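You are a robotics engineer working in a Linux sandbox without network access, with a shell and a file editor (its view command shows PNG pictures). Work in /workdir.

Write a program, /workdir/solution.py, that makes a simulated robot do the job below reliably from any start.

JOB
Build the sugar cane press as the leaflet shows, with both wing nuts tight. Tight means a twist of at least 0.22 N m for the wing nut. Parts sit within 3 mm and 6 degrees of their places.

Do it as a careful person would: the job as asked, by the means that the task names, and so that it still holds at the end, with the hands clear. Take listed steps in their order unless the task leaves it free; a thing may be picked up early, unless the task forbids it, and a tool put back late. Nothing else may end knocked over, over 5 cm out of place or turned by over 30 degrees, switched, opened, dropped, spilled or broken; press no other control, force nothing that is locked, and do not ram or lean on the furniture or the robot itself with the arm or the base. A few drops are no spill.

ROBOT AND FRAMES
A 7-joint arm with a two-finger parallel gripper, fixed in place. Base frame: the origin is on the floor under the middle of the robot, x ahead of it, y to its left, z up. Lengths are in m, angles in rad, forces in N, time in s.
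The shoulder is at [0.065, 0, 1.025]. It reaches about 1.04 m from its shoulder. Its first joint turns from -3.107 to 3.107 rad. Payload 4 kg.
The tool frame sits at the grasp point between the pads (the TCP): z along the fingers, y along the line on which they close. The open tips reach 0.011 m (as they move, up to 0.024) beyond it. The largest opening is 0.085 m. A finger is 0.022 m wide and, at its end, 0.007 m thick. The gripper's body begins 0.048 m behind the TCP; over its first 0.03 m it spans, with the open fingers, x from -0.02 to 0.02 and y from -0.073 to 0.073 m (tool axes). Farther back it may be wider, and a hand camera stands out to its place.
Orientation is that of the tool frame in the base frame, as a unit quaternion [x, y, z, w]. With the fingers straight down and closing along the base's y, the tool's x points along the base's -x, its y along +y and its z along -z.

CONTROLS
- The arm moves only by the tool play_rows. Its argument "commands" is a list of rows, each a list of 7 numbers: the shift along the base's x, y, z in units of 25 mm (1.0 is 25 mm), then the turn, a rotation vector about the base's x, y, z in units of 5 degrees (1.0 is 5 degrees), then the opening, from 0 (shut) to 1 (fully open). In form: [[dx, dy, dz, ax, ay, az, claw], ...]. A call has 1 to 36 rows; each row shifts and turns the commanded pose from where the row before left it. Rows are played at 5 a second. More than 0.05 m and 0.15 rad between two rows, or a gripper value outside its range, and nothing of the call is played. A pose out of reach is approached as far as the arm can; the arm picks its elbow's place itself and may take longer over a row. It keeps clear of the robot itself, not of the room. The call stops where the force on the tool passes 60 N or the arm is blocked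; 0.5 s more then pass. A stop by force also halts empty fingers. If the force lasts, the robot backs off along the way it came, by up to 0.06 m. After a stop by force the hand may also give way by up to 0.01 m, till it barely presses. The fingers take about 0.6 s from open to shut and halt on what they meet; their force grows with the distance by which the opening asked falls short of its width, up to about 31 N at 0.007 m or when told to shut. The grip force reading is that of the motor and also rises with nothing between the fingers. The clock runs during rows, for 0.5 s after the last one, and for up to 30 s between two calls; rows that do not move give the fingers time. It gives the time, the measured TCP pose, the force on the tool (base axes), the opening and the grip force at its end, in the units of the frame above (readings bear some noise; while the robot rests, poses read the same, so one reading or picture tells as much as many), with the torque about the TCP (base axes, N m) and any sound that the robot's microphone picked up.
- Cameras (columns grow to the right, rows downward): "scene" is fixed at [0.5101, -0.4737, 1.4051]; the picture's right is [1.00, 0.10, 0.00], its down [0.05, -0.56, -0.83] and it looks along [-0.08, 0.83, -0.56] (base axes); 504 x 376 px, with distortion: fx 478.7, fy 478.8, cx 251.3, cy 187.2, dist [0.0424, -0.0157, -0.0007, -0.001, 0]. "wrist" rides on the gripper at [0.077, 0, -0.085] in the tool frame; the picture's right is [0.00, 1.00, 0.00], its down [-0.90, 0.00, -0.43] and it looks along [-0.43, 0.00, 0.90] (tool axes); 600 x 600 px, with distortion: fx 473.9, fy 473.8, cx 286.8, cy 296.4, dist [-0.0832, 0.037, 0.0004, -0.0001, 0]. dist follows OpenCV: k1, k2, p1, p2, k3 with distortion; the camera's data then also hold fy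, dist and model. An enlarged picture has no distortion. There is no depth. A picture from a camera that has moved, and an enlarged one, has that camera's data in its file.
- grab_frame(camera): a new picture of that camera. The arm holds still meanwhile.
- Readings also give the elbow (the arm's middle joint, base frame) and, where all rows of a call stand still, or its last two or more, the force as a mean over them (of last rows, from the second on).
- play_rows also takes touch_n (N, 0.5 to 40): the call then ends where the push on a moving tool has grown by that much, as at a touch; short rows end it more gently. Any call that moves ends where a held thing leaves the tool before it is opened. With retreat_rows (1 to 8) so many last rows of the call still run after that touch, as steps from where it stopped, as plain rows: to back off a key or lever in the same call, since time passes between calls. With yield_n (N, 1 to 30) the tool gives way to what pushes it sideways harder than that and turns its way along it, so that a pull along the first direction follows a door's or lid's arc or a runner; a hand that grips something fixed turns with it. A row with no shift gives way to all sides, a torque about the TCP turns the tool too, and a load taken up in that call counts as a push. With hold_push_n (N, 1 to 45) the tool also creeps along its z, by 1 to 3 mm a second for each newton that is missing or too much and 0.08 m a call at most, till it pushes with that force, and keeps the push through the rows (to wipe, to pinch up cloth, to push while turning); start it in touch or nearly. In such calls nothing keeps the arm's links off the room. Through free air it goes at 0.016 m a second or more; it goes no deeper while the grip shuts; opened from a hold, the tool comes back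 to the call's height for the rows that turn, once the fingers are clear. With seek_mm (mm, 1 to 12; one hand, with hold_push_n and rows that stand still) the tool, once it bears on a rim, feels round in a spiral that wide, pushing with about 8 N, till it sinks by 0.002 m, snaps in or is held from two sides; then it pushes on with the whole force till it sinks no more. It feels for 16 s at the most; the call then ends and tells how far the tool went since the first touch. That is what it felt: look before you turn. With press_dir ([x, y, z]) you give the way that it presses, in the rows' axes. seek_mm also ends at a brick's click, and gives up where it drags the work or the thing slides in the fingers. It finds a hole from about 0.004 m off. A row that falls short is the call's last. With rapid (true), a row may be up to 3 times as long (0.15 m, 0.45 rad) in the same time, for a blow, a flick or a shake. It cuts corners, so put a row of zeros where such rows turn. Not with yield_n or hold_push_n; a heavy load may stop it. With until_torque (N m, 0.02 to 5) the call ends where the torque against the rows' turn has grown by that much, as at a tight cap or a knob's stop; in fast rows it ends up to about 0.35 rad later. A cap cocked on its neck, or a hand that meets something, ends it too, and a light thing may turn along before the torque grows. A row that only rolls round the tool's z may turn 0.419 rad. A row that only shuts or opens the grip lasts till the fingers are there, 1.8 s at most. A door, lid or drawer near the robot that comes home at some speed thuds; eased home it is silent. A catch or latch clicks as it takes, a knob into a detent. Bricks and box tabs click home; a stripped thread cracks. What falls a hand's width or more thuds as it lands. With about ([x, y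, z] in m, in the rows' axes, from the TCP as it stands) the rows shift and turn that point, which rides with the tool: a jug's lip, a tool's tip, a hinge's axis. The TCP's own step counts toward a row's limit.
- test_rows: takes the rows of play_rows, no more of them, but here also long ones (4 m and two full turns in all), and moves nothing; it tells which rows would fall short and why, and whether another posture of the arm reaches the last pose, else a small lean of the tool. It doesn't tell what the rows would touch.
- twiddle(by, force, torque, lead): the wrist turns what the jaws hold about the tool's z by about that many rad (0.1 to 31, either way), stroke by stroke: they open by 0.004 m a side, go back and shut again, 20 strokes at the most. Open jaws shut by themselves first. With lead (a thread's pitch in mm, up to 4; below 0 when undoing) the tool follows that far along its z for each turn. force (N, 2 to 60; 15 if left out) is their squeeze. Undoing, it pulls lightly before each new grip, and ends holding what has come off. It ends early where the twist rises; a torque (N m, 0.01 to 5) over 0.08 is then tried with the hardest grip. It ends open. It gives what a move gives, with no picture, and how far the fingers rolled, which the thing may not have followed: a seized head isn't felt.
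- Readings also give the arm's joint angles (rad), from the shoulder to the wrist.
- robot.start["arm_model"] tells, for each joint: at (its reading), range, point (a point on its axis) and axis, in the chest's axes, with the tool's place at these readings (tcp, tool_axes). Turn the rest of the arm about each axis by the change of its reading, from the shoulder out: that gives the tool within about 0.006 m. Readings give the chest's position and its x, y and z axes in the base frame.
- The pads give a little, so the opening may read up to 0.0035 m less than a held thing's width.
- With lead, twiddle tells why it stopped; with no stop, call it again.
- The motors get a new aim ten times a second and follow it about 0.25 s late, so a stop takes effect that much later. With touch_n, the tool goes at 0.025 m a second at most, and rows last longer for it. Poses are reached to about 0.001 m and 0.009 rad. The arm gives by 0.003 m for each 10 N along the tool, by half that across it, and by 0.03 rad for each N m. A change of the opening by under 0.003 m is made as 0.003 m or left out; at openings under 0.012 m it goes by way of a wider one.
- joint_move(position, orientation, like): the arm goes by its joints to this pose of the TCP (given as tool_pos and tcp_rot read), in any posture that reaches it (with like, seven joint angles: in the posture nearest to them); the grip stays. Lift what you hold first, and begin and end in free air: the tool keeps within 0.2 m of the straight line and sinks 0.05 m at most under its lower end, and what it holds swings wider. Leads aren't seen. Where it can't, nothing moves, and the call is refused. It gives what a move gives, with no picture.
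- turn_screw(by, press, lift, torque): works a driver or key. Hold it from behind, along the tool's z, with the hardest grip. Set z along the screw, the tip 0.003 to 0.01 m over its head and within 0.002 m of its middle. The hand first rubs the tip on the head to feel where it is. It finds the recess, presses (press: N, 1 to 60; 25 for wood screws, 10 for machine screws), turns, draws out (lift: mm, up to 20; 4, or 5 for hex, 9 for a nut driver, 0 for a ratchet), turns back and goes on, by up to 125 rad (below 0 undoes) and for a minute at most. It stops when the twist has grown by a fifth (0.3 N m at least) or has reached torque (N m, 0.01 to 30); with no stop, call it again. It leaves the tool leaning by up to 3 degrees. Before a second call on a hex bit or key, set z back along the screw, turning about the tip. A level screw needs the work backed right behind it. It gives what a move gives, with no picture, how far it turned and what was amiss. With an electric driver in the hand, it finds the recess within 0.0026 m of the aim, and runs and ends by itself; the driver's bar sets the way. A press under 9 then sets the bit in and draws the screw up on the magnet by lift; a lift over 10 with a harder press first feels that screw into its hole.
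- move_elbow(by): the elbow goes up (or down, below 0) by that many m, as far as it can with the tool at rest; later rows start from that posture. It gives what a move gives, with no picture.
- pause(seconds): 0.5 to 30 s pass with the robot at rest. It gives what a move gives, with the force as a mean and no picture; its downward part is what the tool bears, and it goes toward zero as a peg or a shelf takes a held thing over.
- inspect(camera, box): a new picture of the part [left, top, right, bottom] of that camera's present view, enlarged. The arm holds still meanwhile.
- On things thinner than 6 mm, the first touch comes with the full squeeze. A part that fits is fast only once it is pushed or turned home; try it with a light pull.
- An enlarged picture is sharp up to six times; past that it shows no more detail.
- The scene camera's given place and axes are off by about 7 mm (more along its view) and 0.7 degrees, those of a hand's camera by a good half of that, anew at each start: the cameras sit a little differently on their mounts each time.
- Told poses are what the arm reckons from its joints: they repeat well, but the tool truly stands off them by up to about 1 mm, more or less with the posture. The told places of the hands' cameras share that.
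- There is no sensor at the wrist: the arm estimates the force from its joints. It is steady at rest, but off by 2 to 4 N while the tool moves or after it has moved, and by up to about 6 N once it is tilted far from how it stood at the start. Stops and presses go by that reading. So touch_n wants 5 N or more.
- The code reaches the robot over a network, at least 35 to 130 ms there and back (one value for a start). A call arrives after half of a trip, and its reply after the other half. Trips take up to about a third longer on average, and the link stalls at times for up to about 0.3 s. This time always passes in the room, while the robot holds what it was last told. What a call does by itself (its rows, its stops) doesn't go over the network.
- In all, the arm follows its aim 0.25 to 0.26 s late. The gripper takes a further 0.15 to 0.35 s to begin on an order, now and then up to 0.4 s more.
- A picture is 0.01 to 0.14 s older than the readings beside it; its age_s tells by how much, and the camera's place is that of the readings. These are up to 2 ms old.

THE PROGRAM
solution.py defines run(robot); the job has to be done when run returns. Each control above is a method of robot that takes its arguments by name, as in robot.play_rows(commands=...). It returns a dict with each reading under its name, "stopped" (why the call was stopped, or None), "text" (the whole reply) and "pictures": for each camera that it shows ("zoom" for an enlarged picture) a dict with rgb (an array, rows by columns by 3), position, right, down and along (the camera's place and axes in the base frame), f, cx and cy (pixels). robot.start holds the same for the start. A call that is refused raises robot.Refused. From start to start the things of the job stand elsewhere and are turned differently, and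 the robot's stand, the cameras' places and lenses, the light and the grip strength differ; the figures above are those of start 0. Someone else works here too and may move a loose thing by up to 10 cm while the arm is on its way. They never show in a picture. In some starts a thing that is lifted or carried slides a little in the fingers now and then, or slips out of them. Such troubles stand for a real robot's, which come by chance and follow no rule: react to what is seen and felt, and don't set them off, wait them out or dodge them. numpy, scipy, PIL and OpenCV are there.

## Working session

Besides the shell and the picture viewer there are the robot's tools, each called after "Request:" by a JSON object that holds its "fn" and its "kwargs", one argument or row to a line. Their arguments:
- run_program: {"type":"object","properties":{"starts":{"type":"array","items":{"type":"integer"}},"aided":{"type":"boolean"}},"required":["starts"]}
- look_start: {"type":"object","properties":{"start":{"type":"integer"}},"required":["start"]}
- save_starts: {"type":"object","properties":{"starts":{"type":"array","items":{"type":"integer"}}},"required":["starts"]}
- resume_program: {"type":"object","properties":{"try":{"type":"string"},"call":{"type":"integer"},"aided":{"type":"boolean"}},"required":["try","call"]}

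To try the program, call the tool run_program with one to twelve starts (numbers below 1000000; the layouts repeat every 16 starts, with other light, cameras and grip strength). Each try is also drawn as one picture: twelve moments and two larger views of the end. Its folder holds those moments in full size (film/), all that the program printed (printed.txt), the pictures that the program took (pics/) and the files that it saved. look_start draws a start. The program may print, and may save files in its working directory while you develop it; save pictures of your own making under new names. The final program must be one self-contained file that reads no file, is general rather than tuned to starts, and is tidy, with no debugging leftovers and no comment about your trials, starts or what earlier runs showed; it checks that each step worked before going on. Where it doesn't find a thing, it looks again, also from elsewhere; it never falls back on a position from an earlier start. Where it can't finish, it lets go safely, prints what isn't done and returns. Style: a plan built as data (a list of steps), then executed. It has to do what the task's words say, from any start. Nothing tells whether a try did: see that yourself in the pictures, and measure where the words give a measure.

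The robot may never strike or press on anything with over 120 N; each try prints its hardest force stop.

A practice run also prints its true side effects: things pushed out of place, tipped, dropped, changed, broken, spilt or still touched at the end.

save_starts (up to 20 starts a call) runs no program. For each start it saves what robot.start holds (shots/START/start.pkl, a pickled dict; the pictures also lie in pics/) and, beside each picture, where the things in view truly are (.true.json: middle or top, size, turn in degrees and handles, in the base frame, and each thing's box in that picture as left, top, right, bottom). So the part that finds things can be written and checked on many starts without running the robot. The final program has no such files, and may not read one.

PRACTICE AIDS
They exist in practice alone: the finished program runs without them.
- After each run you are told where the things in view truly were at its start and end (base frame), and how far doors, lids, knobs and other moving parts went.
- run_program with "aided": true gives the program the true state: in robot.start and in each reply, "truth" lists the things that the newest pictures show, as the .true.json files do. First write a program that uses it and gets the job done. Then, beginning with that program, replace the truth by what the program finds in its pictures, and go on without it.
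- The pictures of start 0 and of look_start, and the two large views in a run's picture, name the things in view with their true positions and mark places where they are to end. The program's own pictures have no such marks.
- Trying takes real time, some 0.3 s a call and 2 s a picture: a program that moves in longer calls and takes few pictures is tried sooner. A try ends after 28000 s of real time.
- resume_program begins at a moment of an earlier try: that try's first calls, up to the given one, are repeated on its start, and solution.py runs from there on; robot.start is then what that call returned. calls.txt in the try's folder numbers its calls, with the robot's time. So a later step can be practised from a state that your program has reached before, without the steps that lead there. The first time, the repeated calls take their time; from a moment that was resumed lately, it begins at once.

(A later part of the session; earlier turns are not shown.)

```bash
cd /workdir && cat src/80_builder.py
```

```text
# ---------------------------------------------------------------- building
class Step(NamedTuple):
    """One thing to do; lengths in mm and turns in degrees, in the base's frame."""
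    name: str
    action: str
    kind: str = ""
    at: tuple = (0, 0)
    height: float = 0.0
    entry: float = 0.0  # how far above its seat the part first meets the press
    turn: float = 0.0
    guide: str = ""     # the kind of the part that it goes onto, if it is aimed at that


SPINDLES = (("back", KING, 0), ("left", LEFT, 11.25), ("right", RIGHT, 11.25))
POSTS = tuple(zip(("left", "right"), STUDS))
PLAN = [
    Step("find the press", "find_press"),
    Step("find the parts", "find_parts"),
    *(Step(f"fit the lower {side} bush", "slide", "bush", at, 17, 11.6) for side, at, _ in SPINDLES),
    *(Step(f"fit the {side} roller", "slide", "roller", at, 18.6, 18, turn) for side, at, turn in SPINDLES),
    Step("fit the top plate", "slide", "plate", (0, 0), 99.5, 47.6),
    *(Step(f"fit the upper {side} bush", "slide", "bush", at, 99.9, 46.7, guide="roller") for side, at, _ in SPINDLES),
    *(Step(f"put on the {side} wing nut", "slide", "nut", at, 118.2, 7.5) for side, at in POSTS),
    *(Step(f"tighten the {side} wing nut", "tighten", "nut", at, 111.5) for side, at in POSTS),
    *(Step(f"fit the {side} gear", "key", "gear", at, 119.5, 27.1, turn, "roller") for side, at, turn in SPINDLES),
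    Step("fit the turning bar", "key", "bar", KING, 131.5, 15, guide="gear"),
]
ATTEMPTS = 8
HOME = 4.5 * MM
SLIDES = {"roller": 5.5 * MM}  # how far a part may have slid down in the fingers without being seen to
PITCH = 1.25 * MM
WINGS, HUB = SITES["nut"][:2]
ROUND_WINGS = 47 * MM
# A nut counts as tight once its twist has grown by one of these (N m) and it is seen to have turned this far past binding.
FIRM_TWISTS, FIRM_TURN = (0.6, 0.7), 15 * DEG
ANY_TURN = {"nut": range(0, 180, 15), "roller": (0, 30, 60)}


def alike(seat, T, folds):
    """Of the seat's alike turns, the one nearest to pose T."""
    turn = yaw_of(inv(seat) @ T)
    return seat @ pose(R=rz(turn - wrap(turn, 2 * np.pi / folds) if folds else turn))


class Builder(Handler):
    """Works through a plan, fitting parts to the press."""

    def __init__(self, arm, plan):
        super().__init__(arm, Scout(arm))
        self.todo = list(plan)

    def find_press(self, step):
        self.scout.get_bearings()

    def find_parts(self, step):
        self.scout.survey([later.kind for later in self.todo if later.action in ("slide", "key")])

    def seat(self, step):
        return self.scout.base.T @ pose(np.array([*step.at, step.height]) * MM, rz(step.turn * DEG))

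    def built(self, kind, at):
        place = apply(self.scout.base.T, np.array([*at, 0]) * MM)
        return min((t for t in self.bench.built if t.kind == kind), key=lambda t: norm((t.middle - place)[:2]))

    def sight_base(self):
        """Sees where the press stands, past the held part; looks again from higher up if it has been moved."""
        arm, scout = self.arm, self.scout
        if not scout.track_base(arm.look(scout.base.middle, 0.1), [self.load] if self.held else []):
            self.move(*column(arm, arm.T, arm.T[2, 3] + 0.15))
            scout.refind_base(arm.look(), [self.load] if self.held else [])
            raise Trouble("the press is not where it was seen")

    def sight_built(self, thing, height, radius):
        view = self.arm.look(apply(thing.T, UP * height), radius)
        return fit(thing, [view], (2, 1, 0.5), [self.load] + self.bench.around(thing), RESTING)

    def hover(self, step, rise):
        """Holds the part that far over its seat and looks at both; returns the seat."""
        S = seating(self.arm, self.bench, step.kind, shifted(self.seat(step), UP * 1.5 * MM), self.grip)
        if S is None:
            raise Trouble(f"the {step.kind} sits badly in the fingers")
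        T = shifted(S @ self.grip.T, UP * rise)
        self.travel(self.arm.within_reach(shifted(T, T[:3, 1] * 0.025 * (step.kind == "bar"))))
        self.sight_load()
        self.sight_base()
        return alike(self.seat(step), S, self.held.shape.folds)

    def aim(self, step):
        """Brings the part over its seat; returns the pose to lower it to."""
        low = step.entry * MM + 0.055
        high = max(t.points[:, 2].max() for t in self.bench.built) + 0.03 - self.seat(step)[2, 3]
        if high > low + 0.02:
            self.hover(step, high)
        S = self.hover(step, low)
        if step.guide:
            guide = self.built(step.guide, step.at)
            self.sight_built(guide, guide.shape.high[2] - 0.012, 0.03)
            S[:2, 3] = guide.T[:2, 3]
            if step.action == "key":
                S = turned(S, rz(wrap(yaw_of(guide.T) - yaw_of(S), np.pi / 2)), S[:3, 3])
        return S

    def height_over(self, S):
        return self.load.T[2, 3] - S[2, 3]

    def lower(self, S, rise):
        """Lowers the part gently to that far above pose S, or till it bears on something."""
        self.move(self.tool_at(S, rise), step=0.002, touch_n=9)

    def feel_in(self, S, depth):
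        """Lowers the part to that far above pose S, feeling round wherever it bears on a rim; tells whether it got there."""
        home = depth + HOME + SLIDES.get(self.held.kind, 0)
        for _ in range(4):
            self.lower(S, depth or -3 * MM)
            height = self.height_over(S)
            if height < home:
                return True
            self.arm.seek()
            self.check_hold()
            if self.height_over(S) > height - 1.5 * MM:
                return False
            S[:2, 3] = self.load.T[:2, 3]
            if self.height_over(S) < home:
                return True
        return False

    def enter(self, step, depth):
        """Gets the part in, to that far above its seat, aiming anew if need be; returns the seat as felt."""
        for twist in (0, 4, -4) if step.action == "key" else (0, 0):
            S = self.aim(step) @ pose(R=rz(twist * DEG))
            self.move(self.tool_at(S, step.entry * MM + 0.010), step=0.025)
            if self.feel_in(S, depth):
                return S
            self.lift_clear()
        raise Trouble(f"the {step.kind} does not go in")

    def mesh(self, step, S, engaged):
        """Turns a gear or the bar on its square to where it belongs, and lowers it."""
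        self.move(self.tool_at(S, engaged), step=0.004)
        S = turned(S, rz(wrap(yaw_of(self.seat(step)) - yaw_of(S), np.pi / 2)), S[:3, 3])
        for twist in np.array([0, 2, -2, 4, -4, 7, -7, 10, -10]) * DEG if step.kind == "gear" else (0, 0):
            tried = turned(S, rz(twist), S[:3, 3])
            self.move(self.tool_at(tried, engaged), step=0.004, turn=0.05)
            self.lower(tried, -3 * MM)
            if self.height_over(S) < HOME:
                return
        raise Trouble(f"the {step.kind} does not go down")

    def seen_in_place(self, step, turn):
        """The step's part, turned by about that much, if a look shows it in its place; else None."""
        seat = self.seat(step)
        parts = [Thing(step.kind, pose(seat[:3, 3], rz(turn + more * DEG))) for more in ANY_TURN.get(step.kind, (0,))]
        view, others = self.picture(parts[0]), [t for t in self.bench.around(parts[0]) if t in self.bench.built]
        part = max((fit(t, [view], (3, 1.5, 0.8), others, SEATED) for t in parts), key=lambda t: t.score)
        askew = abs(yaw_of(inv(alike(seat, part.T, 2)) @ part.T)) * (step.kind == "bar")
        in_place = norm((part.T - seat)[:3, 3]) < 4 * MM and askew < 4.5 * DEG
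        return part if in_place and part.score > 0.37 and filling(view, part, others)[0] > 0.25 else None

    def let_go(self, step):
        """Lets go of the part and counts it as built if it is seen in its place."""
        turn = yaw_of(self.load.T)
        self.release()
        part = self.seen_in_place(step, turn)
        if part is None:
            raise Trouble(f"the {step.kind} is not seen in its place")
        self.bench.built.append(part)

    def slide(self, step):
        self.fetch(step.kind, self.seat(step))
        self.enter(step, 0)
        self.let_go(step)

    def key(self, step):
        self.fetch(step.kind, self.seat(step))
        engaged = (step.entry - 11) * MM
        self.mesh(step, self.enter(step, engaged), engaged)
        self.let_go(step)

    def sight_nut(self, nut):
        """Sees how high a nut stands on its stud, and which way its wings point."""
        view, others = self.picture(nut), self.bench.around(nut)
        options = [Thing("nut", nut.T @ pose(UP * rise * MM, rz(turn * DEG))) for rise in (0, 3) for turn in ANY_TURN["nut"]]
        seen = max((fit(t, [view], (2, 1), others, ON_STUD) for t in options), key=lambda t: t.score)
        if seen.score < 1.5 * REAL:
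            raise Trouble("the nut is not seen on its stud")
        nut.T = pose(seen.T[:3, 3], rz(yaw_of(seen.T)))

    def astride(self, nut, site):
        """The tool's pose at that site of a nut that leaves the last joint the most room for turning it."""
        middle, across = apply(nut.T, np.array(site.middle) * MM), yaw_of(nut.T) + np.arctan2(site.span[1], site.span[0])
        at = middle + UP * (fingertip(norm(site.span) * MM) - site.depth * MM)
        poses = [self.arm.leaning(tool_pose(at, across + side * np.pi / 2), middle, 0.0) for side in (1, -1)]
        return min(poses, key=lambda T: abs(self.arm.joints(T)[6] - 0.8))

    def pinch_nut(self, nut, site, opening):
        """Rolls the open fingers back round a nut and shuts them on that site of it."""
        arm, T = self.arm, self.astride(nut, site)
        back = arm.joints(arm.T)[6] - arm.joints(T)[6]
        arm.roll(back + wrap(yaw_of(inv(arm.T) @ T) - back), 0.4)
        self.move(T, step=0.005)
        arm.grip(opening)
        if abs(arm.gap - norm(site.span) * MM) > 3 * MM:
            raise Trouble("the nut is not between the fingers")

    def spin(self, nut):
        """Turns a nut by the tips of its wings, half a turn at most; tells whether it bound."""
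        arm = self.arm
        self.pinch_nut(nut, WINGS, WINGS.span[0] * MM - 8 * MM)
        before, gap, turn = arm.T, arm.gap, np.clip(arm.q[6] + 2.0, 1.0, np.pi)
        bound = bool(arm.roll(turn, 0.3, until_torque=0.4)) or arm.gap < gap - 0.8 * MM
        turn = wrap(yaw_of(inv(before) @ arm.T) - turn / 2) + turn / 2
        arm.grip(ROUND_WINGS)
        nut.T = nut.T @ pose(-UP * PITCH * turn / (2 * np.pi), rz(-turn))
        return bound

    def firm_up(self, nut):
        """Pinches a nut's hub, so that the fingers' edges drive its wings; tells whether the twist rose till it was tight."""
        arm, start = self.arm, yaw_of(nut.T)
        for twist in FIRM_TWISTS:
            self.pinch_nut(nut, HUB, 0)
            arm.roll(0.3, 0.1)
            resisted = arm.roll(1.0, 0.04, until_torque=twist)
            arm.grip(ROUND_WINGS)
            self.sight_nut(nut)
            if not resisted or wrap(start - yaw_of(nut.T), np.pi) > FIRM_TURN:
                break
        return bool(resisted)

    def tighten(self, step):
        """Spins a nut down till it binds and is seen on its seat, and firms it up."""
        arm, nut, seat_height = self.arm, self.built("nut", step.at), self.seat(step)[2, 3]
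        arm.asked_gap = ROUND_WINGS
        self.travel(arm.within_reach(shifted(self.astride(nut, WINGS), UP * 0.035)))
        self.sight_base()
        self.sight_nut(nut)
        self.move(self.astride(nut, WINGS), step=0.003, touch_n=8)
        for _ in range(30):
            bound = self.spin(nut)
            nut.T[2, 3] = max(nut.T[2, 3], seat_height)
            if bound:
                self.sight_nut(nut)
                if nut.T[2, 3] < seat_height + 1.5 * MM and self.firm_up(nut):
                    return self.draw_off()
        raise Trouble("the nut does not come tight")

    def free_hand(self):
        """Puts down what the hand holds, opens it and draws it off."""
        if self.held:
            self.set_aside()
        else:
            self.arm.grip(max(self.arm.gap + 8 * MM, self.width + 2 * PLAYS[-1]))
            self.draw_off()

    def stand_back(self):
        """Ends with the hand empty and well above the press."""
        arm = self.arm
        if self.held or arm.asked_gap == 0:
            self.free_hand()
        if self.bench:
            arm.follow(*column(arm, arm.T, max(arm.T[2, 3] + 0.01, self.bench.top + 0.32)))

    def recover(self, step):
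        """Frees the hand and looks at everything anew; tells whether the step's part has come to its place after all."""
        if not step.kind:
            self.stand_back()
            return False
        arm, scout, place = self.arm, self.scout, self.arm.T[:3, 3] * [1, 1, 0] + UP * self.bench.top
        self.free_hand()
        arm.asked_gap = OPEN
        if step.action == "tighten":
            return False
        part = Thing(step.kind, self.seat(step))
        scout.close_in(part)
        scout.watch_base(arm.look())
        part = self.seen_in_place(step, yaw_of((self.built(step.guide, step.at) if step.guide else part).T))
        if part is not None:
            self.bench.built.append(part)
            self.bench.loose = [t for t in self.bench.loose if t.kind != part.kind or norm(t.middle - part.middle) > 0.015]
            return True
        scout.look_down_at(place)
        self.find_parts(step)
        return False

    def carry_out(self, step):
        """Does one step, trying again after each mishap; tells whether it is done."""
        for attempt in range(ATTEMPTS):
            try:
                if not (attempt and self.recover(step)):
                    getattr(self, step.action)(step)
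                return True
            except Exception as mishap:
                print(f"To {step.name}: {mishap}.")
        return False

    def work(self):
        """Does the steps in their order, as far as it gets, and stands back."""
        while self.todo and self.carry_out(self.todo[0]):
            self.todo.pop(0)
        for _ in range(3):
            try:
                return self.stand_back()
            except Exception as mishap:
                print(f"To stand back: {mishap}.")


def run(robot):
    builder = Builder(Arm(robot), PLAN)
    builder.work()
    print("Not done: " + "; ".join(step.name for step in builder.todo) + "." if builder.todo else "The press is built.")
```

```bash
cd /workdir && cat src/60_scout.py
```

```text
# ---------------------------------------------------------------- finding things
USUAL_TABLE_HEIGHT = 0.75


def sample(image, pixels):
    """The picture's values at these pixels, zero outside it."""
    flat = np.clip(pixels, -9, 9999).astype(np.float32).reshape(-1, pixels.shape[-2], 2)
    return cv2.remap(image.astype(np.float32), flat, None, cv2.INTER_LINEAR).reshape(pixels.shape[:-1])


def straightened(picture):
    K = np.array([[picture["f"], 0, picture["cx"]], [0, picture["f"], picture["cy"]], [0, 0, 1]])
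    return View(dict(picture, rgb=cv2.undistort(picture["rgb"], K, np.array(picture["dist"]))), Camera())


def find_board(views, height=USUAL_TABLE_HEIGHT):
    """The rectangle of the board's size, within reach, that holds the most green; None if it is not the board."""
    cell, best = 0.0065, (0.0, None)
    size = np.round((SHAPES["board"].high - SHAPES["board"].low)[:2] / cell).astype(int)
    line = np.arange(-1.1, 1.1, cell)
    grid = np.stack([*np.meshgrid(line, line), np.full((len(line), len(line)), height)], -1)
    green = np.max([sample(np.isin(v.colours, (GREEN, GREENISH)), v.project(grid)) for v in views], 0)
    for yaw in np.arange(0, 180, 1.0) * DEG:
        share = cv2.blur(sample(green, ((grid @ rz(yaw).T)[..., :2] - line[0]) / cell), tuple(size.tolist()))
        share *= norm(grid[..., :2], axis=-1) < 0.72
        at = np.unravel_index(share.argmax(), share.shape)
        if share[at] > best[0]:
            best = share[at], pose(rz(yaw) @ grid[at], rz(yaw + np.pi * (grid[at][1] < 0)))
    board = fit(Thing("board", best[1]), views, (12, 8, 5), sure=RESTING) if best[0] > 0.4 else None
    return board if board and board.score > REAL else None


def find_leaflet(board, views):
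    """The bright sheet that leans behind the board; None if there is none."""
    sheet = SHAPES["leaflet"].solids[0]
    rim = along_loop(sheet.loops[0], 0.035)[0]
    inward = 0.013 * unit(sheet.loops[0].mean(0) - rim)
    rings = [apply(sheet.frame, np.c_[rim + side * inward, np.zeros(len(rim))]) for side in (1, -1)]
    places = np.stack(np.meshgrid(np.arange(-0.6, 0.6, 0.014), np.arange(0.15, 0.45, 0.012), -BOARD_THICKNESS), -1)
    places, bright, best = places.reshape(-1, 1, 3), [chroma(v.rgb)[2] for v in views], (0.12, None)
    for yaw in np.arange(-30, 31, 4) * DEG:
        marks = 0
        for view, image in zip(views, bright):
            inner, outer = (view.project(apply(board.T, places + ring @ rz(yaw).T)) for ring in rings)
            step = np.clip(sample(image, inner) - sample(image, outer), -0.2, 0.5)
            marks = marks + (step * view.shows(outer) * sample(view.colours == GREY, inner)).mean(1)
        if marks.max() > best[0]:
            best = marks.max(), board.T @ pose(places[marks.argmax(), 0], rz(yaw))
    return None if best[1] is None else fit(Thing("leaflet", best[1]), views, (16, 10), sure=RESTING)


def find_table_edge(board, views):
    """How far in front of the board's middle the table ends."""
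    reach = np.arange(0.185, 0.45, 0.002)
    grid = apply(board.T, np.stack(np.meshgrid(np.linspace(-0.4, 0.4, 40), -reach, -BOARD_THICKNESS), -1)[:, :, 0])
    wood = np.sum([sample(v.colours == WOOD, v.project(grid)).sum(1) for v in views], 0)
    return reach[np.argmax(np.r_[wood[:-1] < 0.5 * wood[:5].max(), True])]


# For each kind: its colours, the main one first, and how it may lie, as (tilts, count of yaws, spins) in degrees.
COLOURS = {"base": (RED, GREY), "plate": (RED,), "bar": (RED, WOOD), "bush": (BRASS,), "gear": (GREY,),
           "roller": (GREY, GREENISH), "nut": (GREY, GREENISH)}
STEADY_TILTS = {"bush": (0, 68, 90, 180), "roller": (0, 90), "gear": (0, 90, 180), "nut": (0, 90, 125), "bar": (0, 90)}
STANCES = {
    "base": [((0,), 60, (0,))],
    "plate": [((0,), 60, (0,)), ((20, 40, 65), 40, (0, 90, 180))],
    "bar": [((0, 93), 60, (0,)), ((45, 135, 180), 40, (0,))],
    "bush": [((0, 180), 1, (0,)), ((25, 45, 68, 90, 115, 150), 18, (0,))],
    "roller": [((0,), 1, (0, 30, 60)), ((15, 30, 45, 60, 75, 90, 105), 40, (0,))],
    "gear": [((0,), 1, (0, 6, 11, 17)), ((15, 28, 45, 65, 90), 15, (0, 7.5, 15))],
    "nut": [((0, 180), 1, range(0, 180, 12)), ((25, 50, 72, 90, 110, 130), 24, (0, 22, -22, 55, -55, 90))],
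}


@lru_cache(None)
def stances(kind):
    """The rotations in which such a thing is looked for, and the height of its middle in each."""
    shape = SHAPES[kind]
    turns = np.array([rz(2 * np.pi * k / yaws) @ rx(tilt * DEG) @ rz(spin * DEG) for tilts, yaws, spins in STANCES[kind]
                      for tilt in tilts for k in range(yaws) for spin in spins])
    return turns, ((shape.middle - shape.points) @ turns[:, 2].T).max(0)


@lru_cache(None)
def sketch(kind, side):
    """Some edges that such a thing shows to that side, measured from its middle."""
    shape = SHAPES[kind]
    eye = shape.middle + 0.4 * unit(np.array(side, float))
    p, t = shape.lines(eye)
    shown = np.flatnonzero(~shape.hides(p, eye) & (np.abs((t * unit(p - eye)).sum(1)) < 0.9))
    shown = shown[np.linspace(0, len(shown) - 1, 110).astype(int)]
    return p[shown] - shape.middle, t[shown]


def guesses(view, kind, pixel, ground, count):
    """The poses near that pixel in which the picture's edges look most like such a thing."""
    shape, window, bins = SHAPES[kind], 13, 8
    gx, gy, shrink = view.slopes(shape.radius / 20 / view.pixel_size(view.on_plane(pixel, ground + 0.02)))
    angles = np.arange(bins) * np.pi / bins
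    maps = np.array([edge_strength(gx, gy, np.cos(a), np.sin(a))[0] for a in angles])
    tinted = cv2.warpAffine(np.isin(view.colours, COLOURS[kind]).astype(np.float32), np.eye(2, 3) / shrink, gx.shape[1::-1])
    maps = (maps - 0.5 * maps.mean(0) + 0.3) * cv2.dilate(cv2.blur(tinted, (2, 2)), np.ones((3, 3)))
    pad, side = 4 * window, 2 * window + 1
    tiles = np.lib.stride_tricks.sliding_window_view(np.pad(maps, [(0, 0), (pad, pad), (pad, pad)]), (side, side), (1, 2))
    found = []
    for R, height in zip(*stances(kind)):
        middle = view.on_plane(pixel, ground + height)
        p, t = sketch(kind, tuple(np.round(5 * unit(view.eye - middle) @ R).astype(int)))
        at, normal = view.normals(middle + p @ R.T, t @ R.T)
        x, y = np.clip(np.round(at / shrink).astype(int) + pad - window, 0, np.array(tiles.shape[2:0:-1]) - 1).T
        marks = tiles[np.round(np.arctan2(normal[:, 1], normal[:, 0]) * bins / np.pi).astype(int) % bins, y, x].mean(0)
        shift = (np.array(np.unravel_index(marks.argmax(), marks.shape))[::-1] - window) * shrink
        found.append((marks.max(), pose(view.on_plane(pixel + shift, ground + height) - R @ shape.middle, R)))
    found.sort(key=lambda guess: -guess[0])
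    chosen = []
    for _, T in found[:12 * count]:
        if len(chosen) < count and all(norm(rotvec(T @ inv(other))) > 20 * DEG for other in chosen):
            chosen.append(T)
    return chosen


def filling(view, thing, others, fussy=True):
    """How well its colour fills the thing's outline and stays out of a band round it, and the share of it in sight."""
    at = view.project(thing.points)
    cell = thing.shape.radius / 24 / view.pixel_size(thing.middle)
    grid = np.stack(np.meshgrid(*[np.arange(a - 4 * cell, b + 4 * cell, cell)[:150] for a, b in zip(at.min(0), at.max(0))]), -1)
    pixels, low = grid.reshape(-1, 2), thing.middle[2] - thing.shape.radius
    own = view.covered(pixels, [thing], low).reshape(grid.shape[:2]).astype(np.uint8)
    band = cv2.dilate(own, np.ones((7, 7))) > cv2.dilate(own, np.ones((3, 3)))
    own, band, shown = own.ravel() > 0, band.ravel(), view.shows(pixels)
    blockers = [t for t in [view.hand, *others] if t is not None]
    alike = [t for t in others if COLOURS[thing.kind][0] in COLOURS.get(t.kind, ())]
    seen = own & shown & ~view.covered(pixels, blockers, thing.middle[2])
    band &= shown & ~view.covered(pixels, blockers[:1] + alike, low)
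    if not seen.any():
        return 0.0, 0.0
    colour = view.colours[tuple(np.clip(pixels.astype(int)[:, ::-1], 0, np.array(view.colours.shape) - 1).T)]
    spilt = (colour[band] == COLOURS[thing.kind][0]).sum() / max(band.sum(), 1)
    fill = min(np.isin(colour[seen], COLOURS[thing.kind]).mean(), 4 * (colour[seen] == COLOURS[thing.kind][0]).mean())
    return fill - 0.6 * fussy * spilt, seen.sum() / own.sum()


def likeness(view, thing, others=()):
    """From 0 to 1: how well the picture bears out a fitted thing, by its edges and its colour."""
    fill, shown = filling(view, thing, others)
    return thing.score * max(fill, 0.01) * min(1, shown / 0.6)


def search(views, kind, pixel, ground, others, also=()):
    """The best pose for such a thing near that pixel of the first view; its merit is 0.3 or more if it is real."""
    r = SHAPES[kind].radius / MM

    def fitted(T, reaches):
        sure = FREE if len(views) > 1 else SINGLE_VIEW if r < 80 else LEVEL if tilt_of(T) < DEG else FREE
        return fit(Thing(kind, T), views, reaches, others, sure)

    found = [fitted(T, (r / 5, r / 10)) for T in [*also, *guesses(views[0], kind, pixel, ground, 7)]]
    found = [fitted(thing.T, (min(r / 10, 4), min(r / 16, 2))) for thing in sorted(found, key=lambda thing: -thing.score)[:3]]
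    for thing in found:
        steady = min(abs(tilt_of(thing.T) / DEG - tilt) for tilt in STEADY_TILTS.get(kind, (0,))) < 7
        edge_on = kind == "gear" and abs(unit(views[0].eye - thing.middle) @ thing.T[:3, 2]) < 0.12
        thing.merit = likeness(views[0], thing, others) * (0 if edge_on else 1 if steady else 0.8)
    return max(found, key=lambda thing: thing.merit)


def aimed(arm, point, direction, distance, heading):
    """The tool's pose from which the hand camera sees the point along about that direction."""
    level, eye = rz(heading) @ DOWN, point - distance * direction
    for _ in range(5):
        R = swing(level @ arm.mount[:3, 2], unit(point - eye)) @ level
        T = arm.within_reach(pose(eye - R @ arm.mount[:3, 3], R))
        eye = (T @ arm.mount)[:3, 3]
    return T


def vantage(arm, bench, point, direction, distance):
    """The handiest pose for looking at the point along that direction, or None."""
    direction, options = unit(np.array(direction, float)), []
    for heading in np.arange(0, 360, 20) * DEG:
        T = aimed(arm, point, direction, distance, heading)
        if arm.reaches(T):
            q, astray = arm.joints(T), norm((T @ arm.mount)[:3, 3] - point + distance * direction)
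            options.append((20 * astray + 0.25 * abs(q[6] - arm.q[6]) + 0.1 * q[6] ** 2 + (q[5] - 1.1) ** 2
                            + tilt_of(T @ pose(R=DOWN)) ** 2, T))
    options.sort(key=lambda option: option[0])
    return next((T for _, T in options if bench.hand_room(T, OPEN) > 0.02), None)


def sharpen(thing, views, others):
    """Fits the thing closely in each of the turns in which it looks nearly the same, and keeps the best."""
    r, best = thing.shape.radius / MM, []
    reaches = (10, 5, 2.5, 1.2) if r > 80 else (min(r / 10, 3), 1.2)
    for turn in np.array(LOOKALIKES.get(thing.kind, (0,))) * DEG:
        change = turned(pose(), rx(turn), UP * 25 * MM) if thing.kind == "bar" else pose(R=rz(turn))
        best.append(fit(Thing(thing.kind, thing.T @ change), views, reaches, others))
    best = max(best, key=lambda option: option.score)
    flip = pose(UP * 2 * thing.shape.middle[2], ry(np.pi)) if thing.kind in ("gear", "plate") and best.T[2, 2] < 0 else pose()
    thing.T, thing.score = best.T @ flip, best.score


REAL, SHARP, CERTAIN = 0.22, 0.32, 0.4
LOOKALIKES = {"gear": (0, 22.5, 45, 67.5), "plate": (0, 180), "roller": (0, 30, 60), "bar": range(0, 360, 15)}
BASE_FEET = 0.0052
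# Where to look for parts: a point on the board and the slant of the line of sight, both in the board's axes.
STATIONS = [((-0.36, 0.03), (0, 0.2)), ((0, 0.03), (0, 0.2)), ((0.36, 0.03), (0, 0.2)), ((0.3, 0.03), (0.5, 0.1)),
            ((0.03, 0.03), (-0.5, 0.15)), ((-0.3, 0.03), (-0.4, 0.1))]
FURTHER_STATIONS = [((x, y), (slant * side, 0.25)) for y, slant in ((-0.16, 0.55), (0.14, 0.3)) for side in (1, -1)
                    for x in (-0.48 * side, -0.22 * side, 0.05 * side, 0.32 * side)]


class Scout:
    """Keeps the bench up to date from the hand camera's pictures."""

    def __init__(self, arm):
        self.arm, self.bench, self.phantoms, self.twist = arm, None, [], 0.0

    @property
    def base(self):
        return self.bench.built[0]

    def go(self, T, load=np.zeros((0, 3))):
        """Takes the hand to a pose, by a new way wherever it falls behind; tells whether it got there.

        With the hand empty, the elbow is righted on the way whenever it has drifted aside.
        """
        arm = self.arm
        for _ in range(5):
            way = route(arm, self.bench, T, load)
            for leg in (way[i:i + 12] for i in range(0, len(way), 12)):
                if arm.follow(*leg):
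                    raise Trouble("the hand was stopped on its way")
                behind, by_mast = not arm.is_at(leg[-1]), max(arm.q[0], arm.joints(T)[0]) > MAST[0][1]
                drifted = abs(arm.q[2]) > 0.35 or arm.q[2] > 0.15 and by_mast
                if (drifted or behind) and not len(load) and self.bench.hand_room(arm.T, OPEN, 0.07) > 0.06:
                    arm.jump(arm.T)
                if behind:
                    break
            else:
                return True
        return False

    def visit(self, stations):
        """Goes to each of the stations that can be reached."""
        for at, slant in stations:
            board = self.bench.board.T
            T = vantage(self.arm, self.bench, apply(board, [*at, 0]), board[:3, :3] @ rz(self.twist) @ [*slant, -1], 0.47)
            if T is not None:
                far = abs(wrap(self.arm.joints(T)[0] - self.arm.q[0])) > 0.7 and self.arm.T[2, 3] > self.bench.top + 0.34
                if not (far and self.arm.jump(T)):
                    self.go(T)
                yield

    def find_bench(self):
        """Finds the board and the leaflet roughly, with the scene camera or else with the hand's."""
        arm = self.arm
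        T = turned(arm.T, rz(min(MAST[0][0] - arm.joints(arm.T)[0], 0)), arm.shoulder)
        arm.jump(shifted(T, UP * (USUAL_TABLE_HEIGHT + 0.37 - T[2, 3])))
        views = [straightened(arm.robot.start["pictures"]["scene"])]
        board = find_board(views)
        for azimuth in np.array([60, 20, -20, -60]) * DEG if board is None else ():
            if arm.jump(tool_pose(arm.shoulder + rz(azimuth) @ [0.45, 0, 0.2], azimuth + np.pi / 2)):
                views.append(arm.look())
                board = find_board(views[1:])
        if board is None:
            raise Trouble("the board is not in sight")
        self.bench = Bench(board)
        self.bench.fixed += filter(None, [find_leaflet(board, views)])
        return views[0]

    def circle_base(self):
        """Pictures of the base from five sides."""
        arm, middle = self.arm, self.base.middle
        azimuth = np.arctan2(*(middle - arm.shoulder)[1::-1])
        for heading, pitch, side in ((50, -20, 1), (110, 10, -1), (180, 35, 1), (250, 10, 1), (310, -20, -1)):
            R = rz(azimuth + heading * DEG) @ ry(pitch * DEG) @ DOWN
            T = arm.within_reach(pose(middle + R @ ([0, side * 0.06, 0] - apply(arm.mount, [0, 0, 0.32])), R))
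            if self.bench.hand_room(T, OPEN) > 0.01:
                self.go(T)
                yield arm.look(middle, 0.15)

    def get_bearings(self):
        """Finds the base, learns from it how the hand camera sits, and then places the board and the leaflet well."""
        scene, views, arm = self.find_bench(), [], self.arm
        for _ in self.visit(STATIONS + FURTHER_STATIONS):
            if not views:
                arm.camera.balance(arm.look())
            views.append(self.scan((RED,)))
            if self.bench.built and len(views) > 2:
                break
        else:
            raise Trouble("the base is not in sight")
        base = self.base
        round_base = list(self.circle_base())
        arm.mount = mean_pose(arm.told_mounts)
        calibrate(arm.camera, arm.mount, sight_fingers(arm.mount, views[:4]), base, round_base)
        board = find_board(views, base.T[2, 3] - BASE_FEET) or self.bench.board
        leaflet = find_leaflet(board, views + [scene])
        self.bench = Bench(board)
        self.bench.fixed += filter(None, [leaflet])
        self.bench.built, self.bench.front = [base], find_table_edge(board, views)

    def carry_press(self, T):
        change = T @ inv(self.base.T)
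        for thing in self.bench.built:
            thing.T = change @ thing.T

    def track_base(self, view, held=()):
        """Moves the press to where the picture shows it, if that is close by; tells whether it is."""
        seen = fit(Thing("base", self.base.T), [view], (4, 2, 0.8), [*held, *self.bench.around(self.base)], RESTING)
        if seen.score > 0.4:
            self.carry_press(seen.T)
        return seen.score > 0.4

    def refind_base(self, view, held=()):
        """Looks for the press farther from where it stood."""
        was = self.base.T
        found = search([view], "base", view.project(self.base.middle), was[2, 3], list(held))
        self.carry_press(pose([*found.T[:2, 3], was[2, 3]], rz(yaw_of(was) + wrap(yaw_of(found.T) - yaw_of(was), np.pi))))
        if not self.track_base(view, held):
            self.carry_press(was)

    def watch_base(self, view):
        """Checks that the press still stands where it did, if the picture has it well in sight."""
        base, others = self.base, self.bench.around(self.base)
        if view.shows(view.project(base.points)).mean() > 0.6 and filling(view, base, [])[1] > 0.5:
            seen = fit(Thing("base", base.T), [view], (4, 2), others, RESTING)
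            if seen.score < 0.3 or norm(seen.middle - base.middle) > 3 * MM:
                self.refind_base(view)

    def look_down_at(self, point):
        T = vantage(self.arm, self.bench, point, [*(0.2 * unit((point - self.arm.shoulder)[:2])), -1], 0.36)
        if T is not None:
            self.go(T)
            self.scan()

    def survey(self, wanted):
        """Looks over the table, from more places if not all the wanted kinds turn up, and next time from other sides."""
        for n, _ in enumerate(self.visit(STATIONS + FURTHER_STATIONS)):
            self.scan()
            if n > 1:
                for doubtful in [t for t in self.bench.loose if t.merit < CERTAIN]:
                    with suppress(Trouble):
                        self.study(doubtful)
                if not Counter(wanted) - Counter(t.kind for t in self.bench.loose if t.merit >= CERTAIN):
                    self.twist = 0.0
                    return
        self.twist += 100 * DEG

    def close_in(self, thing):
        """Brings the camera to where it has a clear, near view of the thing."""
        arm, options, others = self.arm, [], self.bench.around(thing)
        distance, points = 0.22 + 0.8 * thing.shape.radius, thing.points[::7]
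        for azimuth in np.arange(0, 360, 45) * DEG:
            T = vantage(arm, self.bench, thing.middle, rz(azimuth) @ [0.45, 0, -1], distance)
            if T is not None:
                eye = (T @ arm.mount)[:3, 3]
                hidden = np.any([np.zeros(len(points))] + [t.hides(points, eye) for t in others], 0).mean()
                astray, q7 = abs(norm(eye - thing.middle) - distance), arm.joints(T)[6]
                options.append((5 * hidden + 10 * astray + 0.1 * abs(q7 - arm.q[6]) + tilt_of(T @ pose(R=DOWN)), azimuth, T))
        if not options:
            raise Trouble(f"there is no way to look at the {thing.kind}")
        self.go(min(options)[2])

    def look_closely(self, thing):
        """Enlarged pictures of the thing from either side of where the hand is."""
        arm, start, views = self.arm, self.arm.T, []
        for side in (-1, 1):
            shifts = (arm.within_reach(shifted(start, start[:3, 1] * side * d)) for d in (0.075, 0.05, 0.025))
            self.go(next((T for T in shifts if self.bench.hand_room(T, OPEN) > 0.015), start))
            views.append(arm.look(thing.middle, 1.3 * thing.shape.radius + 0.008))
        return views

    def study(self, part):
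        """Finds out exactly how a loose part lies; returns it, or what has been found in its place."""
        bench, middle, kind = self.bench, part.middle, part.kind
        self.close_in(part)
        self.scan()
        part = min((t for t in bench.loose if t.kind == kind), key=lambda t: norm(t.middle - middle), default=None)
        if part is None or norm(part.middle - middle) > max(0.03, part.shape.radius / 2):
            raise Trouble(f"the {kind} is not where it was seen")
        views, others = self.look_closely(part), bench.around(part)
        found = search(views, kind, views[0].project(part.middle), part.points[:, 2].min(), others, [part.T])
        sharpen(found, views, others)
        vouched = found.merit > 0.8 * REAL or part.merit >= CERTAIN
        if found.score < SHARP * (1 if vouched else 1.45):
            bench.loose.remove(part)
            self.phantoms.append(middle)
            raise Trouble(f"what looked like a {kind} is none")
        part.T, part.score, part.merit = found.T, found.score, max(found.merit, CERTAIN)
        self.settle(part, part.middle + UP, 2.5 * MM)
        return part

    def ground_at(self, view, pixel):
        """The height of whatever fixed or built thing lies behind this pixel."""
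        ray = view.on_plane(pixel, self.bench.top + np.arange(40, -1, -1)[:, None] * 0.004)
        hit = np.min([t.distance(ray) for t in [self.bench.board] + self.bench.built], 0) < 2 * MM
        return ray[hit.argmax(), 2] if hit.any() else self.bench.top - BOARD_THICKNESS

    def settle(self, thing, eye, most):
        """Slides a thing along the line from the eye till it rests on the board or table, if it is that near to it."""
        points = thing.points
        on_board = self.bench.board.distance(points * [1, 1, 0] + UP * self.bench.board.middle[2]) < -0.5 * MM
        above = (points[:, 2] - self.bench.top + BOARD_THICKNESS * ~on_board).min()
        if -BOARD_THICKNESS - 2 * MM < above < most and thing.shape.radius < 0.08:
            ray = thing.middle - eye
            thing.T = shifted(thing.T, -ray * above / ray[2])

    def unexplained(self, view, colour):
        """Where on the table the picture, at half its size, has that colour and no known thing to account for it."""
        colours, bench = view.colours[::2, ::2], self.bench
        pixels = 2 * np.stack(np.meshgrid(*map(np.arange, colours.shape[::-1])), -1)
        table = bench.top - BOARD_THICKNESS
        x, y, _ = np.moveaxis(apply(inv(bench.board.T), view.on_plane(pixels, table)), -1, 0)
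        mask = (colours == colour) & (np.abs(x) < 0.75) & (y < 0.5) & (y > (4 if colour == GREY else -40) * MM - bench.front)
        if colour == GREY:
            top = cv2.morphologyEx(np.isin(colours, (GREEN, WOOD)).astype(np.uint8), cv2.MORPH_OPEN, np.ones((5, 5)))
            if top.any():
                cv2.fillConvexPoly(top, cv2.convexHull(cv2.findNonZero(top)), 1)
            mask &= cv2.erode(top, np.ones((3, 3))) > 0
        left = mask.astype(np.uint8)
        for things, margin in (([t for t in bench.things if colour in COLOURS.get(t.kind, ())], 3),
                               ([view.hand] + [t for t in bench.fixed if t.kind == "leaflet"], 11)):
            known = np.zeros(mask.shape, np.uint8)
            known[mask] = view.covered(pixels[mask], things, table - MM)
            left[cv2.dilate(known, np.ones((margin, margin))) > 0] = 0
        return left

    def identify(self, view, pixel, kinds):
        """The thing of one of these kinds that lies at this pixel, or None."""
        ground, found = self.ground_at(view, pixel), []
        for kind in kinds:
            radius = SHAPES[kind].radius
            at = view.on_plane(pixel, ground + min(radius / 2, 0.03))
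            close = view if radius > 0.08 else self.arm.look(at, 1.7 * radius)
            others = [t for t in self.bench.things if t is not self.bench.board and norm(t.middle - at) < t.shape.radius + 0.1]
            thing = search([close], kind, close.project(at), ground, others)
            self.settle(thing, close.eye, BOARD_THICKNESS + 2 * MM)
            twins = [t for t in others if t.kind in COLOURS
                     and (t.distance(thing.points).min() < -4 * MM or norm(t.middle - thing.middle) < 0.015)]
            doubted = any(norm(thing.middle - place) < 0.02 for place in self.phantoms)
            if thing.merit > (CERTAIN if doubted else REAL) and not twins:
                found.append(thing)
                if thing.merit > 2 * REAL:
                    break
        return max(found, key=lambda thing: thing.merit, default=None)

    def kinds_for(self, colour, area):
        """What a patch of that colour and area (mm^2) could be, the likeliest first."""
        if colour == RED:
            known = {t.kind for t in self.bench.things}
            kinds = ("base", "plate") if area > 12000 else ("plate", "bar", "base") if area > 5000 else ("bar", "plate")
            return [kind for kind in kinds if kind not in known and area > 1200]
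        if colour == BRASS:
            return ["bush"] if area > 120 else []
        return ["gear", "roller"] if area > 1100 else ["nut", "gear", "roller"] if area > 500 else ["nut"] * int(area > 60)

    def still_there(self, thing):
        view, others = self.arm.look(thing.middle, 1.7 * thing.shape.radius), self.bench.around(thing)
        seen = fit(Thing(thing.kind, thing.T), [view], (4, 2), others, STEADY)
        plain = seen.score * filling(view, seen, others)[0] > 0.7 * REAL or thing.merit >= CERTAIN and seen.score > 0.25
        return plain and norm(seen.middle - thing.middle) < 5 * MM

    def scan(self, colours=(RED, BRASS, GREY)):
        """Forgets loose things that are no longer where they were, and adds those that are new in sight."""
        view, bench = self.arm.look(), self.bench
        if bench.built and len(colours) > 1:
            self.watch_base(view)
        for thing in list(bench.loose):
            if view.shows(view.project(thing.middle)):
                fill, shown = filling(view, thing, bench.around(thing), thing.merit < CERTAIN)
                if shown > (0.7 if thing.merit >= CERTAIN else 0.5) and fill < 0.6 and not self.still_there(thing):
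                    bench.loose.remove(thing)
        for colour in colours:
            tried, mask = np.zeros(view.colours[::2, ::2].shape, np.uint8), self.unexplained(view, colour)
            for _ in range(25):
                blobs = cv2.morphologyEx(mask * (1 - tried), cv2.MORPH_OPEN, np.ones((2, 2)))
                blobs = cv2.morphologyEx(blobs, cv2.MORPH_CLOSE, np.ones((3, 3)))
                count, labels, stats, middles = cv2.connectedComponentsWithStats(blobs)
                if count == 1:
                    break
                k = 1 + stats[1:, 4].argmax()
                cell = 2 * view.pixel_size(view.on_plane(2 * middles[k], bench.top)) / MM
                spots = np.argwhere(labels == k)[:, ::-1]
                span = {RED: 150, BRASS: 18, GREY: 35}[colour] / cell
                for _ in range(6):
                    centre = spots[norm(spots - middles[k], axis=1).argmin()]
                    middles[k] = spots[norm(spots - centre, axis=1) < span].mean(0)
                kinds = self.kinds_for(colour, stats[k, 4] * cell ** 2)
                thing = self.identify(view, 2 * middles[k], kinds)
                if thing:
                    (bench.built if thing.kind == "base" else bench.loose).append(thing)
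                    mask = self.unexplained(view, colour)
                else:
                    tried[tuple(spots[norm(spots - middles[k], axis=1) < 1.3 * span].T[::-1])] = 1
        return view
```

```bash
cd /workdir && cat dev/sel.sh; bash dev/sel.sh 071_start84 630 780 | cut -c1-260 | head -90
```

```text
#!/bin/bash
awk -v a=$2 -v b=$3 '{ if (match($0,/^\[[0-9]+s/)) t=substr($0,2,RLENGTH-2)+0; if (t>=a && t<=b) print }' /workdir/runs/$1/log.txt | cut -c1-${4:-170}
[630s c588]    placed bush 0.73 fill 0.96 shown 0.19
[630s c588]    in place: [0.3 0.2 0. ] yaw 60.2 lean [-0.8 -0.1]
[630s c588] == put on the left wing nut
[636s c596]   study nut score 0.53 moved 3.3 tilt 89 [150.3 -23.3   8.4] yaw 74.1 lean [51.9 72.4]
[636s c596]   plan w11.9 play 6.0 lean 8 up 35 6.1s
[643s c598]    reach_round nut 0.61 shift [-0.2 -0.   0. ] turn [ 0.6  0.1 -0.2]
[646s c600]    guarded8 free left [ 0.6 -0.2  0.5] F [ 0.  -1.2  1.4]
[649s c604]    load 0.45/0.49 gap 12.0 shift [ 0.  -0.1  0.1] turn [ 0.6 -0.2 -0.6]
[657s c607]    load 0.52/0.53 gap 12.0 shift [-0.  -0.   0.1] turn [0.3 0.1 0.4]
[661s c610]    guarded6 free left [-0.   0.3  3.9] F [ 1.1 -0.1  2.3]
[667s c614]    SHORT [ 0.4  0.6 -1.9] [ 1.9  1.5 -0.9  0.6  1.6  2.  -0.8]
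[668s c615]    call play_rows stop:  F [ 2.  -0.4 -0.1] gap 16.4 q3 -0.90 ["out of reach, approached as far as the arm can: row 1 (row 1: the arm would meet the robot's b
[668s c615]    SHORT [ 8.7 -0.4 -5.6] [ 1.9  1.5 -0.9  0.6  1.6  2.  -0.8]
[669s c616]    call play_rows stop:  F [ 2.  -0.4 -0.3] gap 16.4 q3 -0.90 ["out of reach, approached as far as the arm can: row 1 (row 1: the arm would meet the robot's b
[669s c616]    SHORT [ 29.1  -1.5 -19.6] [ 1.9  1.5 -0.9  0.6  1.6  2.  -0.8]
[669s c616]   put [-394.4 -129.3    0. ] yaw 146.4 lean [-0.  0.]
[671s c617]    call play_rows stop:  F [ 0.8 -0.8 -0.1] gap 85.2 q3 -0.88 ["out of reach, approached as far as the arm can: row 3 (row 3: the arm would meet the robot's b
[672s c618]    call play_rows stop:  F [ 0.2 -1.   1. ] gap 85.2 q3 -0.84 ["out of reach, approached as far as the arm can: row 1 (row 1: the arm would meet the robot's b
[672s c619]    trouble: the robot refused to joint_move (it found no way there; nothing moved)
[672s c620]    call play_rows stop:  F [-1.  -0.5 -1. ] gap 85.2 q3 -0.83 ["out of reach, approached as far as the arm can: row 1 (row 1: the arm would meet the robot's b
[672s c621]    trouble: the robot refused to joint_move (it found no way there; nothing moved)
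[673s c622]    call play_rows stop:  F [-0.1 -1.5 -1.2] gap 85.2 q3 -0.79 ["out of reach, approached as far as the arm can: row 1 (row 1: the arm would meet the robot's b
[673s c623]    trouble: the robot refused to joint_move (it found no way there; nothing moved)
[674s c624]    call play_rows stop:  F [ 0.3 -1.3 -1.4] gap 85.2 q3 -0.79 ["out of reach, approached as far as the arm can: row 1 (row 1: the arm would meet the robot's b
[674s c625]    trouble: the robot refused to joint_move (it found no way there; nothing moved)
[674s c625]    NOT ARRIVED [-35.2 -22.8 -13.6] [ 1.9  1.4 -0.8  0.6  1.5  2.  -0.7]
[674s c649]   scan -gear[408, 2, 10]t10m0.44 +nut[463, -3, -3]t89m0.31 +nut[469, 24, -4]t91m0.26
[682s c650]    call play_rows stop:  F [ 0.3 -1.2 -1.5] gap 85.2 q3 -0.79 ["out of reach, approached as far as the arm can: row 1 (row 1: the arm would meet the robot's b
[682s c651]    trouble: the robot refused to joint_move (it found no way there; nothing moved)
[683s c652]    call play_rows stop:  F [ 0.3 -1.3 -1.4] gap 85.2 q3 -0.79 ["out of reach, approached as far as the arm can: row 1 (row 1: the arm would meet the robot's b
[683s c653]    trouble: the robot refused to joint_move (it found no way there; nothing moved)
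[684s c654]    call play_rows stop:  F [ 0.4 -1.3 -1.4] gap 85.2 q3 -0.79 ["out of reach, approached as far as the arm can: row 1 (row 1: the arm would meet the robot's b
[684s c655]    trouble: the robot refused to joint_move (it found no way there; nothing moved)
[685s c656]    call play_rows stop:  F [ 0.3 -1.3 -1.4] gap 85.2 q3 -0.79 ["out of reach, approached as far as the arm can: row 1 (row 1: the arm would meet the robot's b
[685s c657]    trouble: the robot refused to joint_move (it found no way there; nothing moved)
[686s c658]    call play_rows stop:  F [ 0.3 -1.3 -1.5] gap 85.2 q3 -0.79 ["out of reach, approached as far as the arm can: row 1 (row 1: the arm would meet the robot's b
[686s c659]    trouble: the robot refused to joint_move (it found no way there; nothing moved)
[686s c659]    NOT ARRIVED [41.2 -1.6 62.3] [ 1.9  1.4 -0.8  0.6  1.5  2.  -0.7]
[686s c661]    call play_rows stop:  F [ 0.4 -1.2 -1.5] gap 85.2 q3 -0.79 ["out of reach, approached as far as the arm can: row 1 (row 1: the arm would meet the robot's b
[686s c662]    trouble: the robot refused to joint_move (it found no way there; nothing moved)
[687s c663]    call play_rows stop:  F [ 0.4 -1.2 -1.5] gap 85.2 q3 -0.79 ["out of reach, approached as far as the arm can: row 1 (row 1: the arm would meet the robot's b
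[687s c664]    trouble: the robot refused to joint_move (it found no way there; nothing moved)
[688s c665]    call play_rows stop:  F [ 0.3 -1.3 -1.4] gap 85.2 q3 -0.79 ["out of reach, approached as far as the arm can: row 1 (row 1: the arm would meet the robot's b
[688s c666]    trouble: the robot refused to joint_move (it found no way there; nothing moved)
[689s c667]    call play_rows stop:  F [ 0.4 -1.3 -1.4] gap 85.2 q3 -0.79 ["out of reach, approached as far as the arm can: row 1 (row 1: the arm would meet the robot's b
[689s c668]    trouble: the robot refused to joint_move (it found no way there; nothing moved)
[690s c669]    call play_rows stop:  F [ 0.3 -1.4 -1.4] gap 85.2 q3 -0.79 ["out of reach, approached as far as the arm can: row 1 (row 1: the arm would meet the robot's b
[690s c670]    trouble: the robot refused to joint_move (it found no way there; nothing moved)
[690s c670]    NOT ARRIVED [-41.6   2.2 -62.4] [ 1.9  1.4 -0.8  0.6  1.5  2.  -0.7]
[690s c671]   study nut score 0.61 moved 1.4 tilt 1 [-395.1 -130.5    0.1] yaw -36.0 lean [-0.2 -0.6]
[690s c671]   plan w37.5 play 6.0 lean 1 up None 3.1s
[699s c675]    reach_round nut 0.59 shift [-1.9  1.   0. ] turn [-0.3 -0.8  0.9]
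[701s c677]    guarded8 free left [ 0.3  0.1 -0.4] F [ 0.2 -2.9  1. ]
[705s c681]    load 0.39/0.39 gap 38.0 shift [ 0.1 -0.1 -0.3] turn [-0.   0.6 -0.9]
[710s c684]    load 0.50/0.51 gap 38.0 shift [-0.1  0.1  0.1] turn [ 0.9 -0.   0.7]
[710s c685]    track_base base 0.64 shift [-0.6  0.   0. ] turn [ 0.  -0.  -0.1]
[716s c688]    guarded9 free left [ 0.3 -1.   3. ] F [ 0.1 -1.7  4.2]
[719s c692]    placed nut 0.54 fill 0.58 shown 1.00
[719s c692]    in place: [ 0.  -0.2  0. ] yaw 0.3 lean [0.4 0.4]
[719s c692] == put on the right wing nut
[729s c708]   study nut score 0.57 moved 3.4 tilt 89 [ 231.2 -113.9    8.4] yaw 69.4 lean [57.5 68.4]
[729s c708]   plan w11.9 play 6.0 lean 8 up 35 4.4s
[735s c710]    reach_round nut 0.60 shift [ 0.  -0.1  0. ] turn [ 0.2 -0.1 -0.5]
[737s c712]    guarded8 free left [-0.2  0.2 -0.7] F [ 1.3 -2.1  1.6]
[741s c716]    load 0.49/0.58 gap 12.0 shift [-0.3  0.1  0.1] turn [0.4 0.  0. ]
[750s c720]    load 0.55/0.53 gap 12.0 shift [-0.   0.1  0.1] turn [-0.3  0.4 -0.6]
[753s c722]    guarded6 free left [ 0.2 -0.7  4.1] F [ 0.4 -2.   1.3]
[759s c726]    SHORT [-1.  -0.2 -2. ] [-1.3  1.6 -1.2  2.4 -1.  -0.5 -1.9]
[761s c728]   put [ 251.5 -131.    -0. ] yaw -153.6 lean [-0.  0.]
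[774s c740]   study nut score 0.57 moved 0.4 tilt 1 [ 251.3 -131.5    0.2] yaw -156.1 lean [-1.1 -0. ]
[774s c740]   plan w37.5 play 6.0 lean 1 up None 1.7s
[778s c742]    reach_round nut 0.55 shift [0.4 0.3 0. ] turn [ 0.3 -1.2 -0.4]
```

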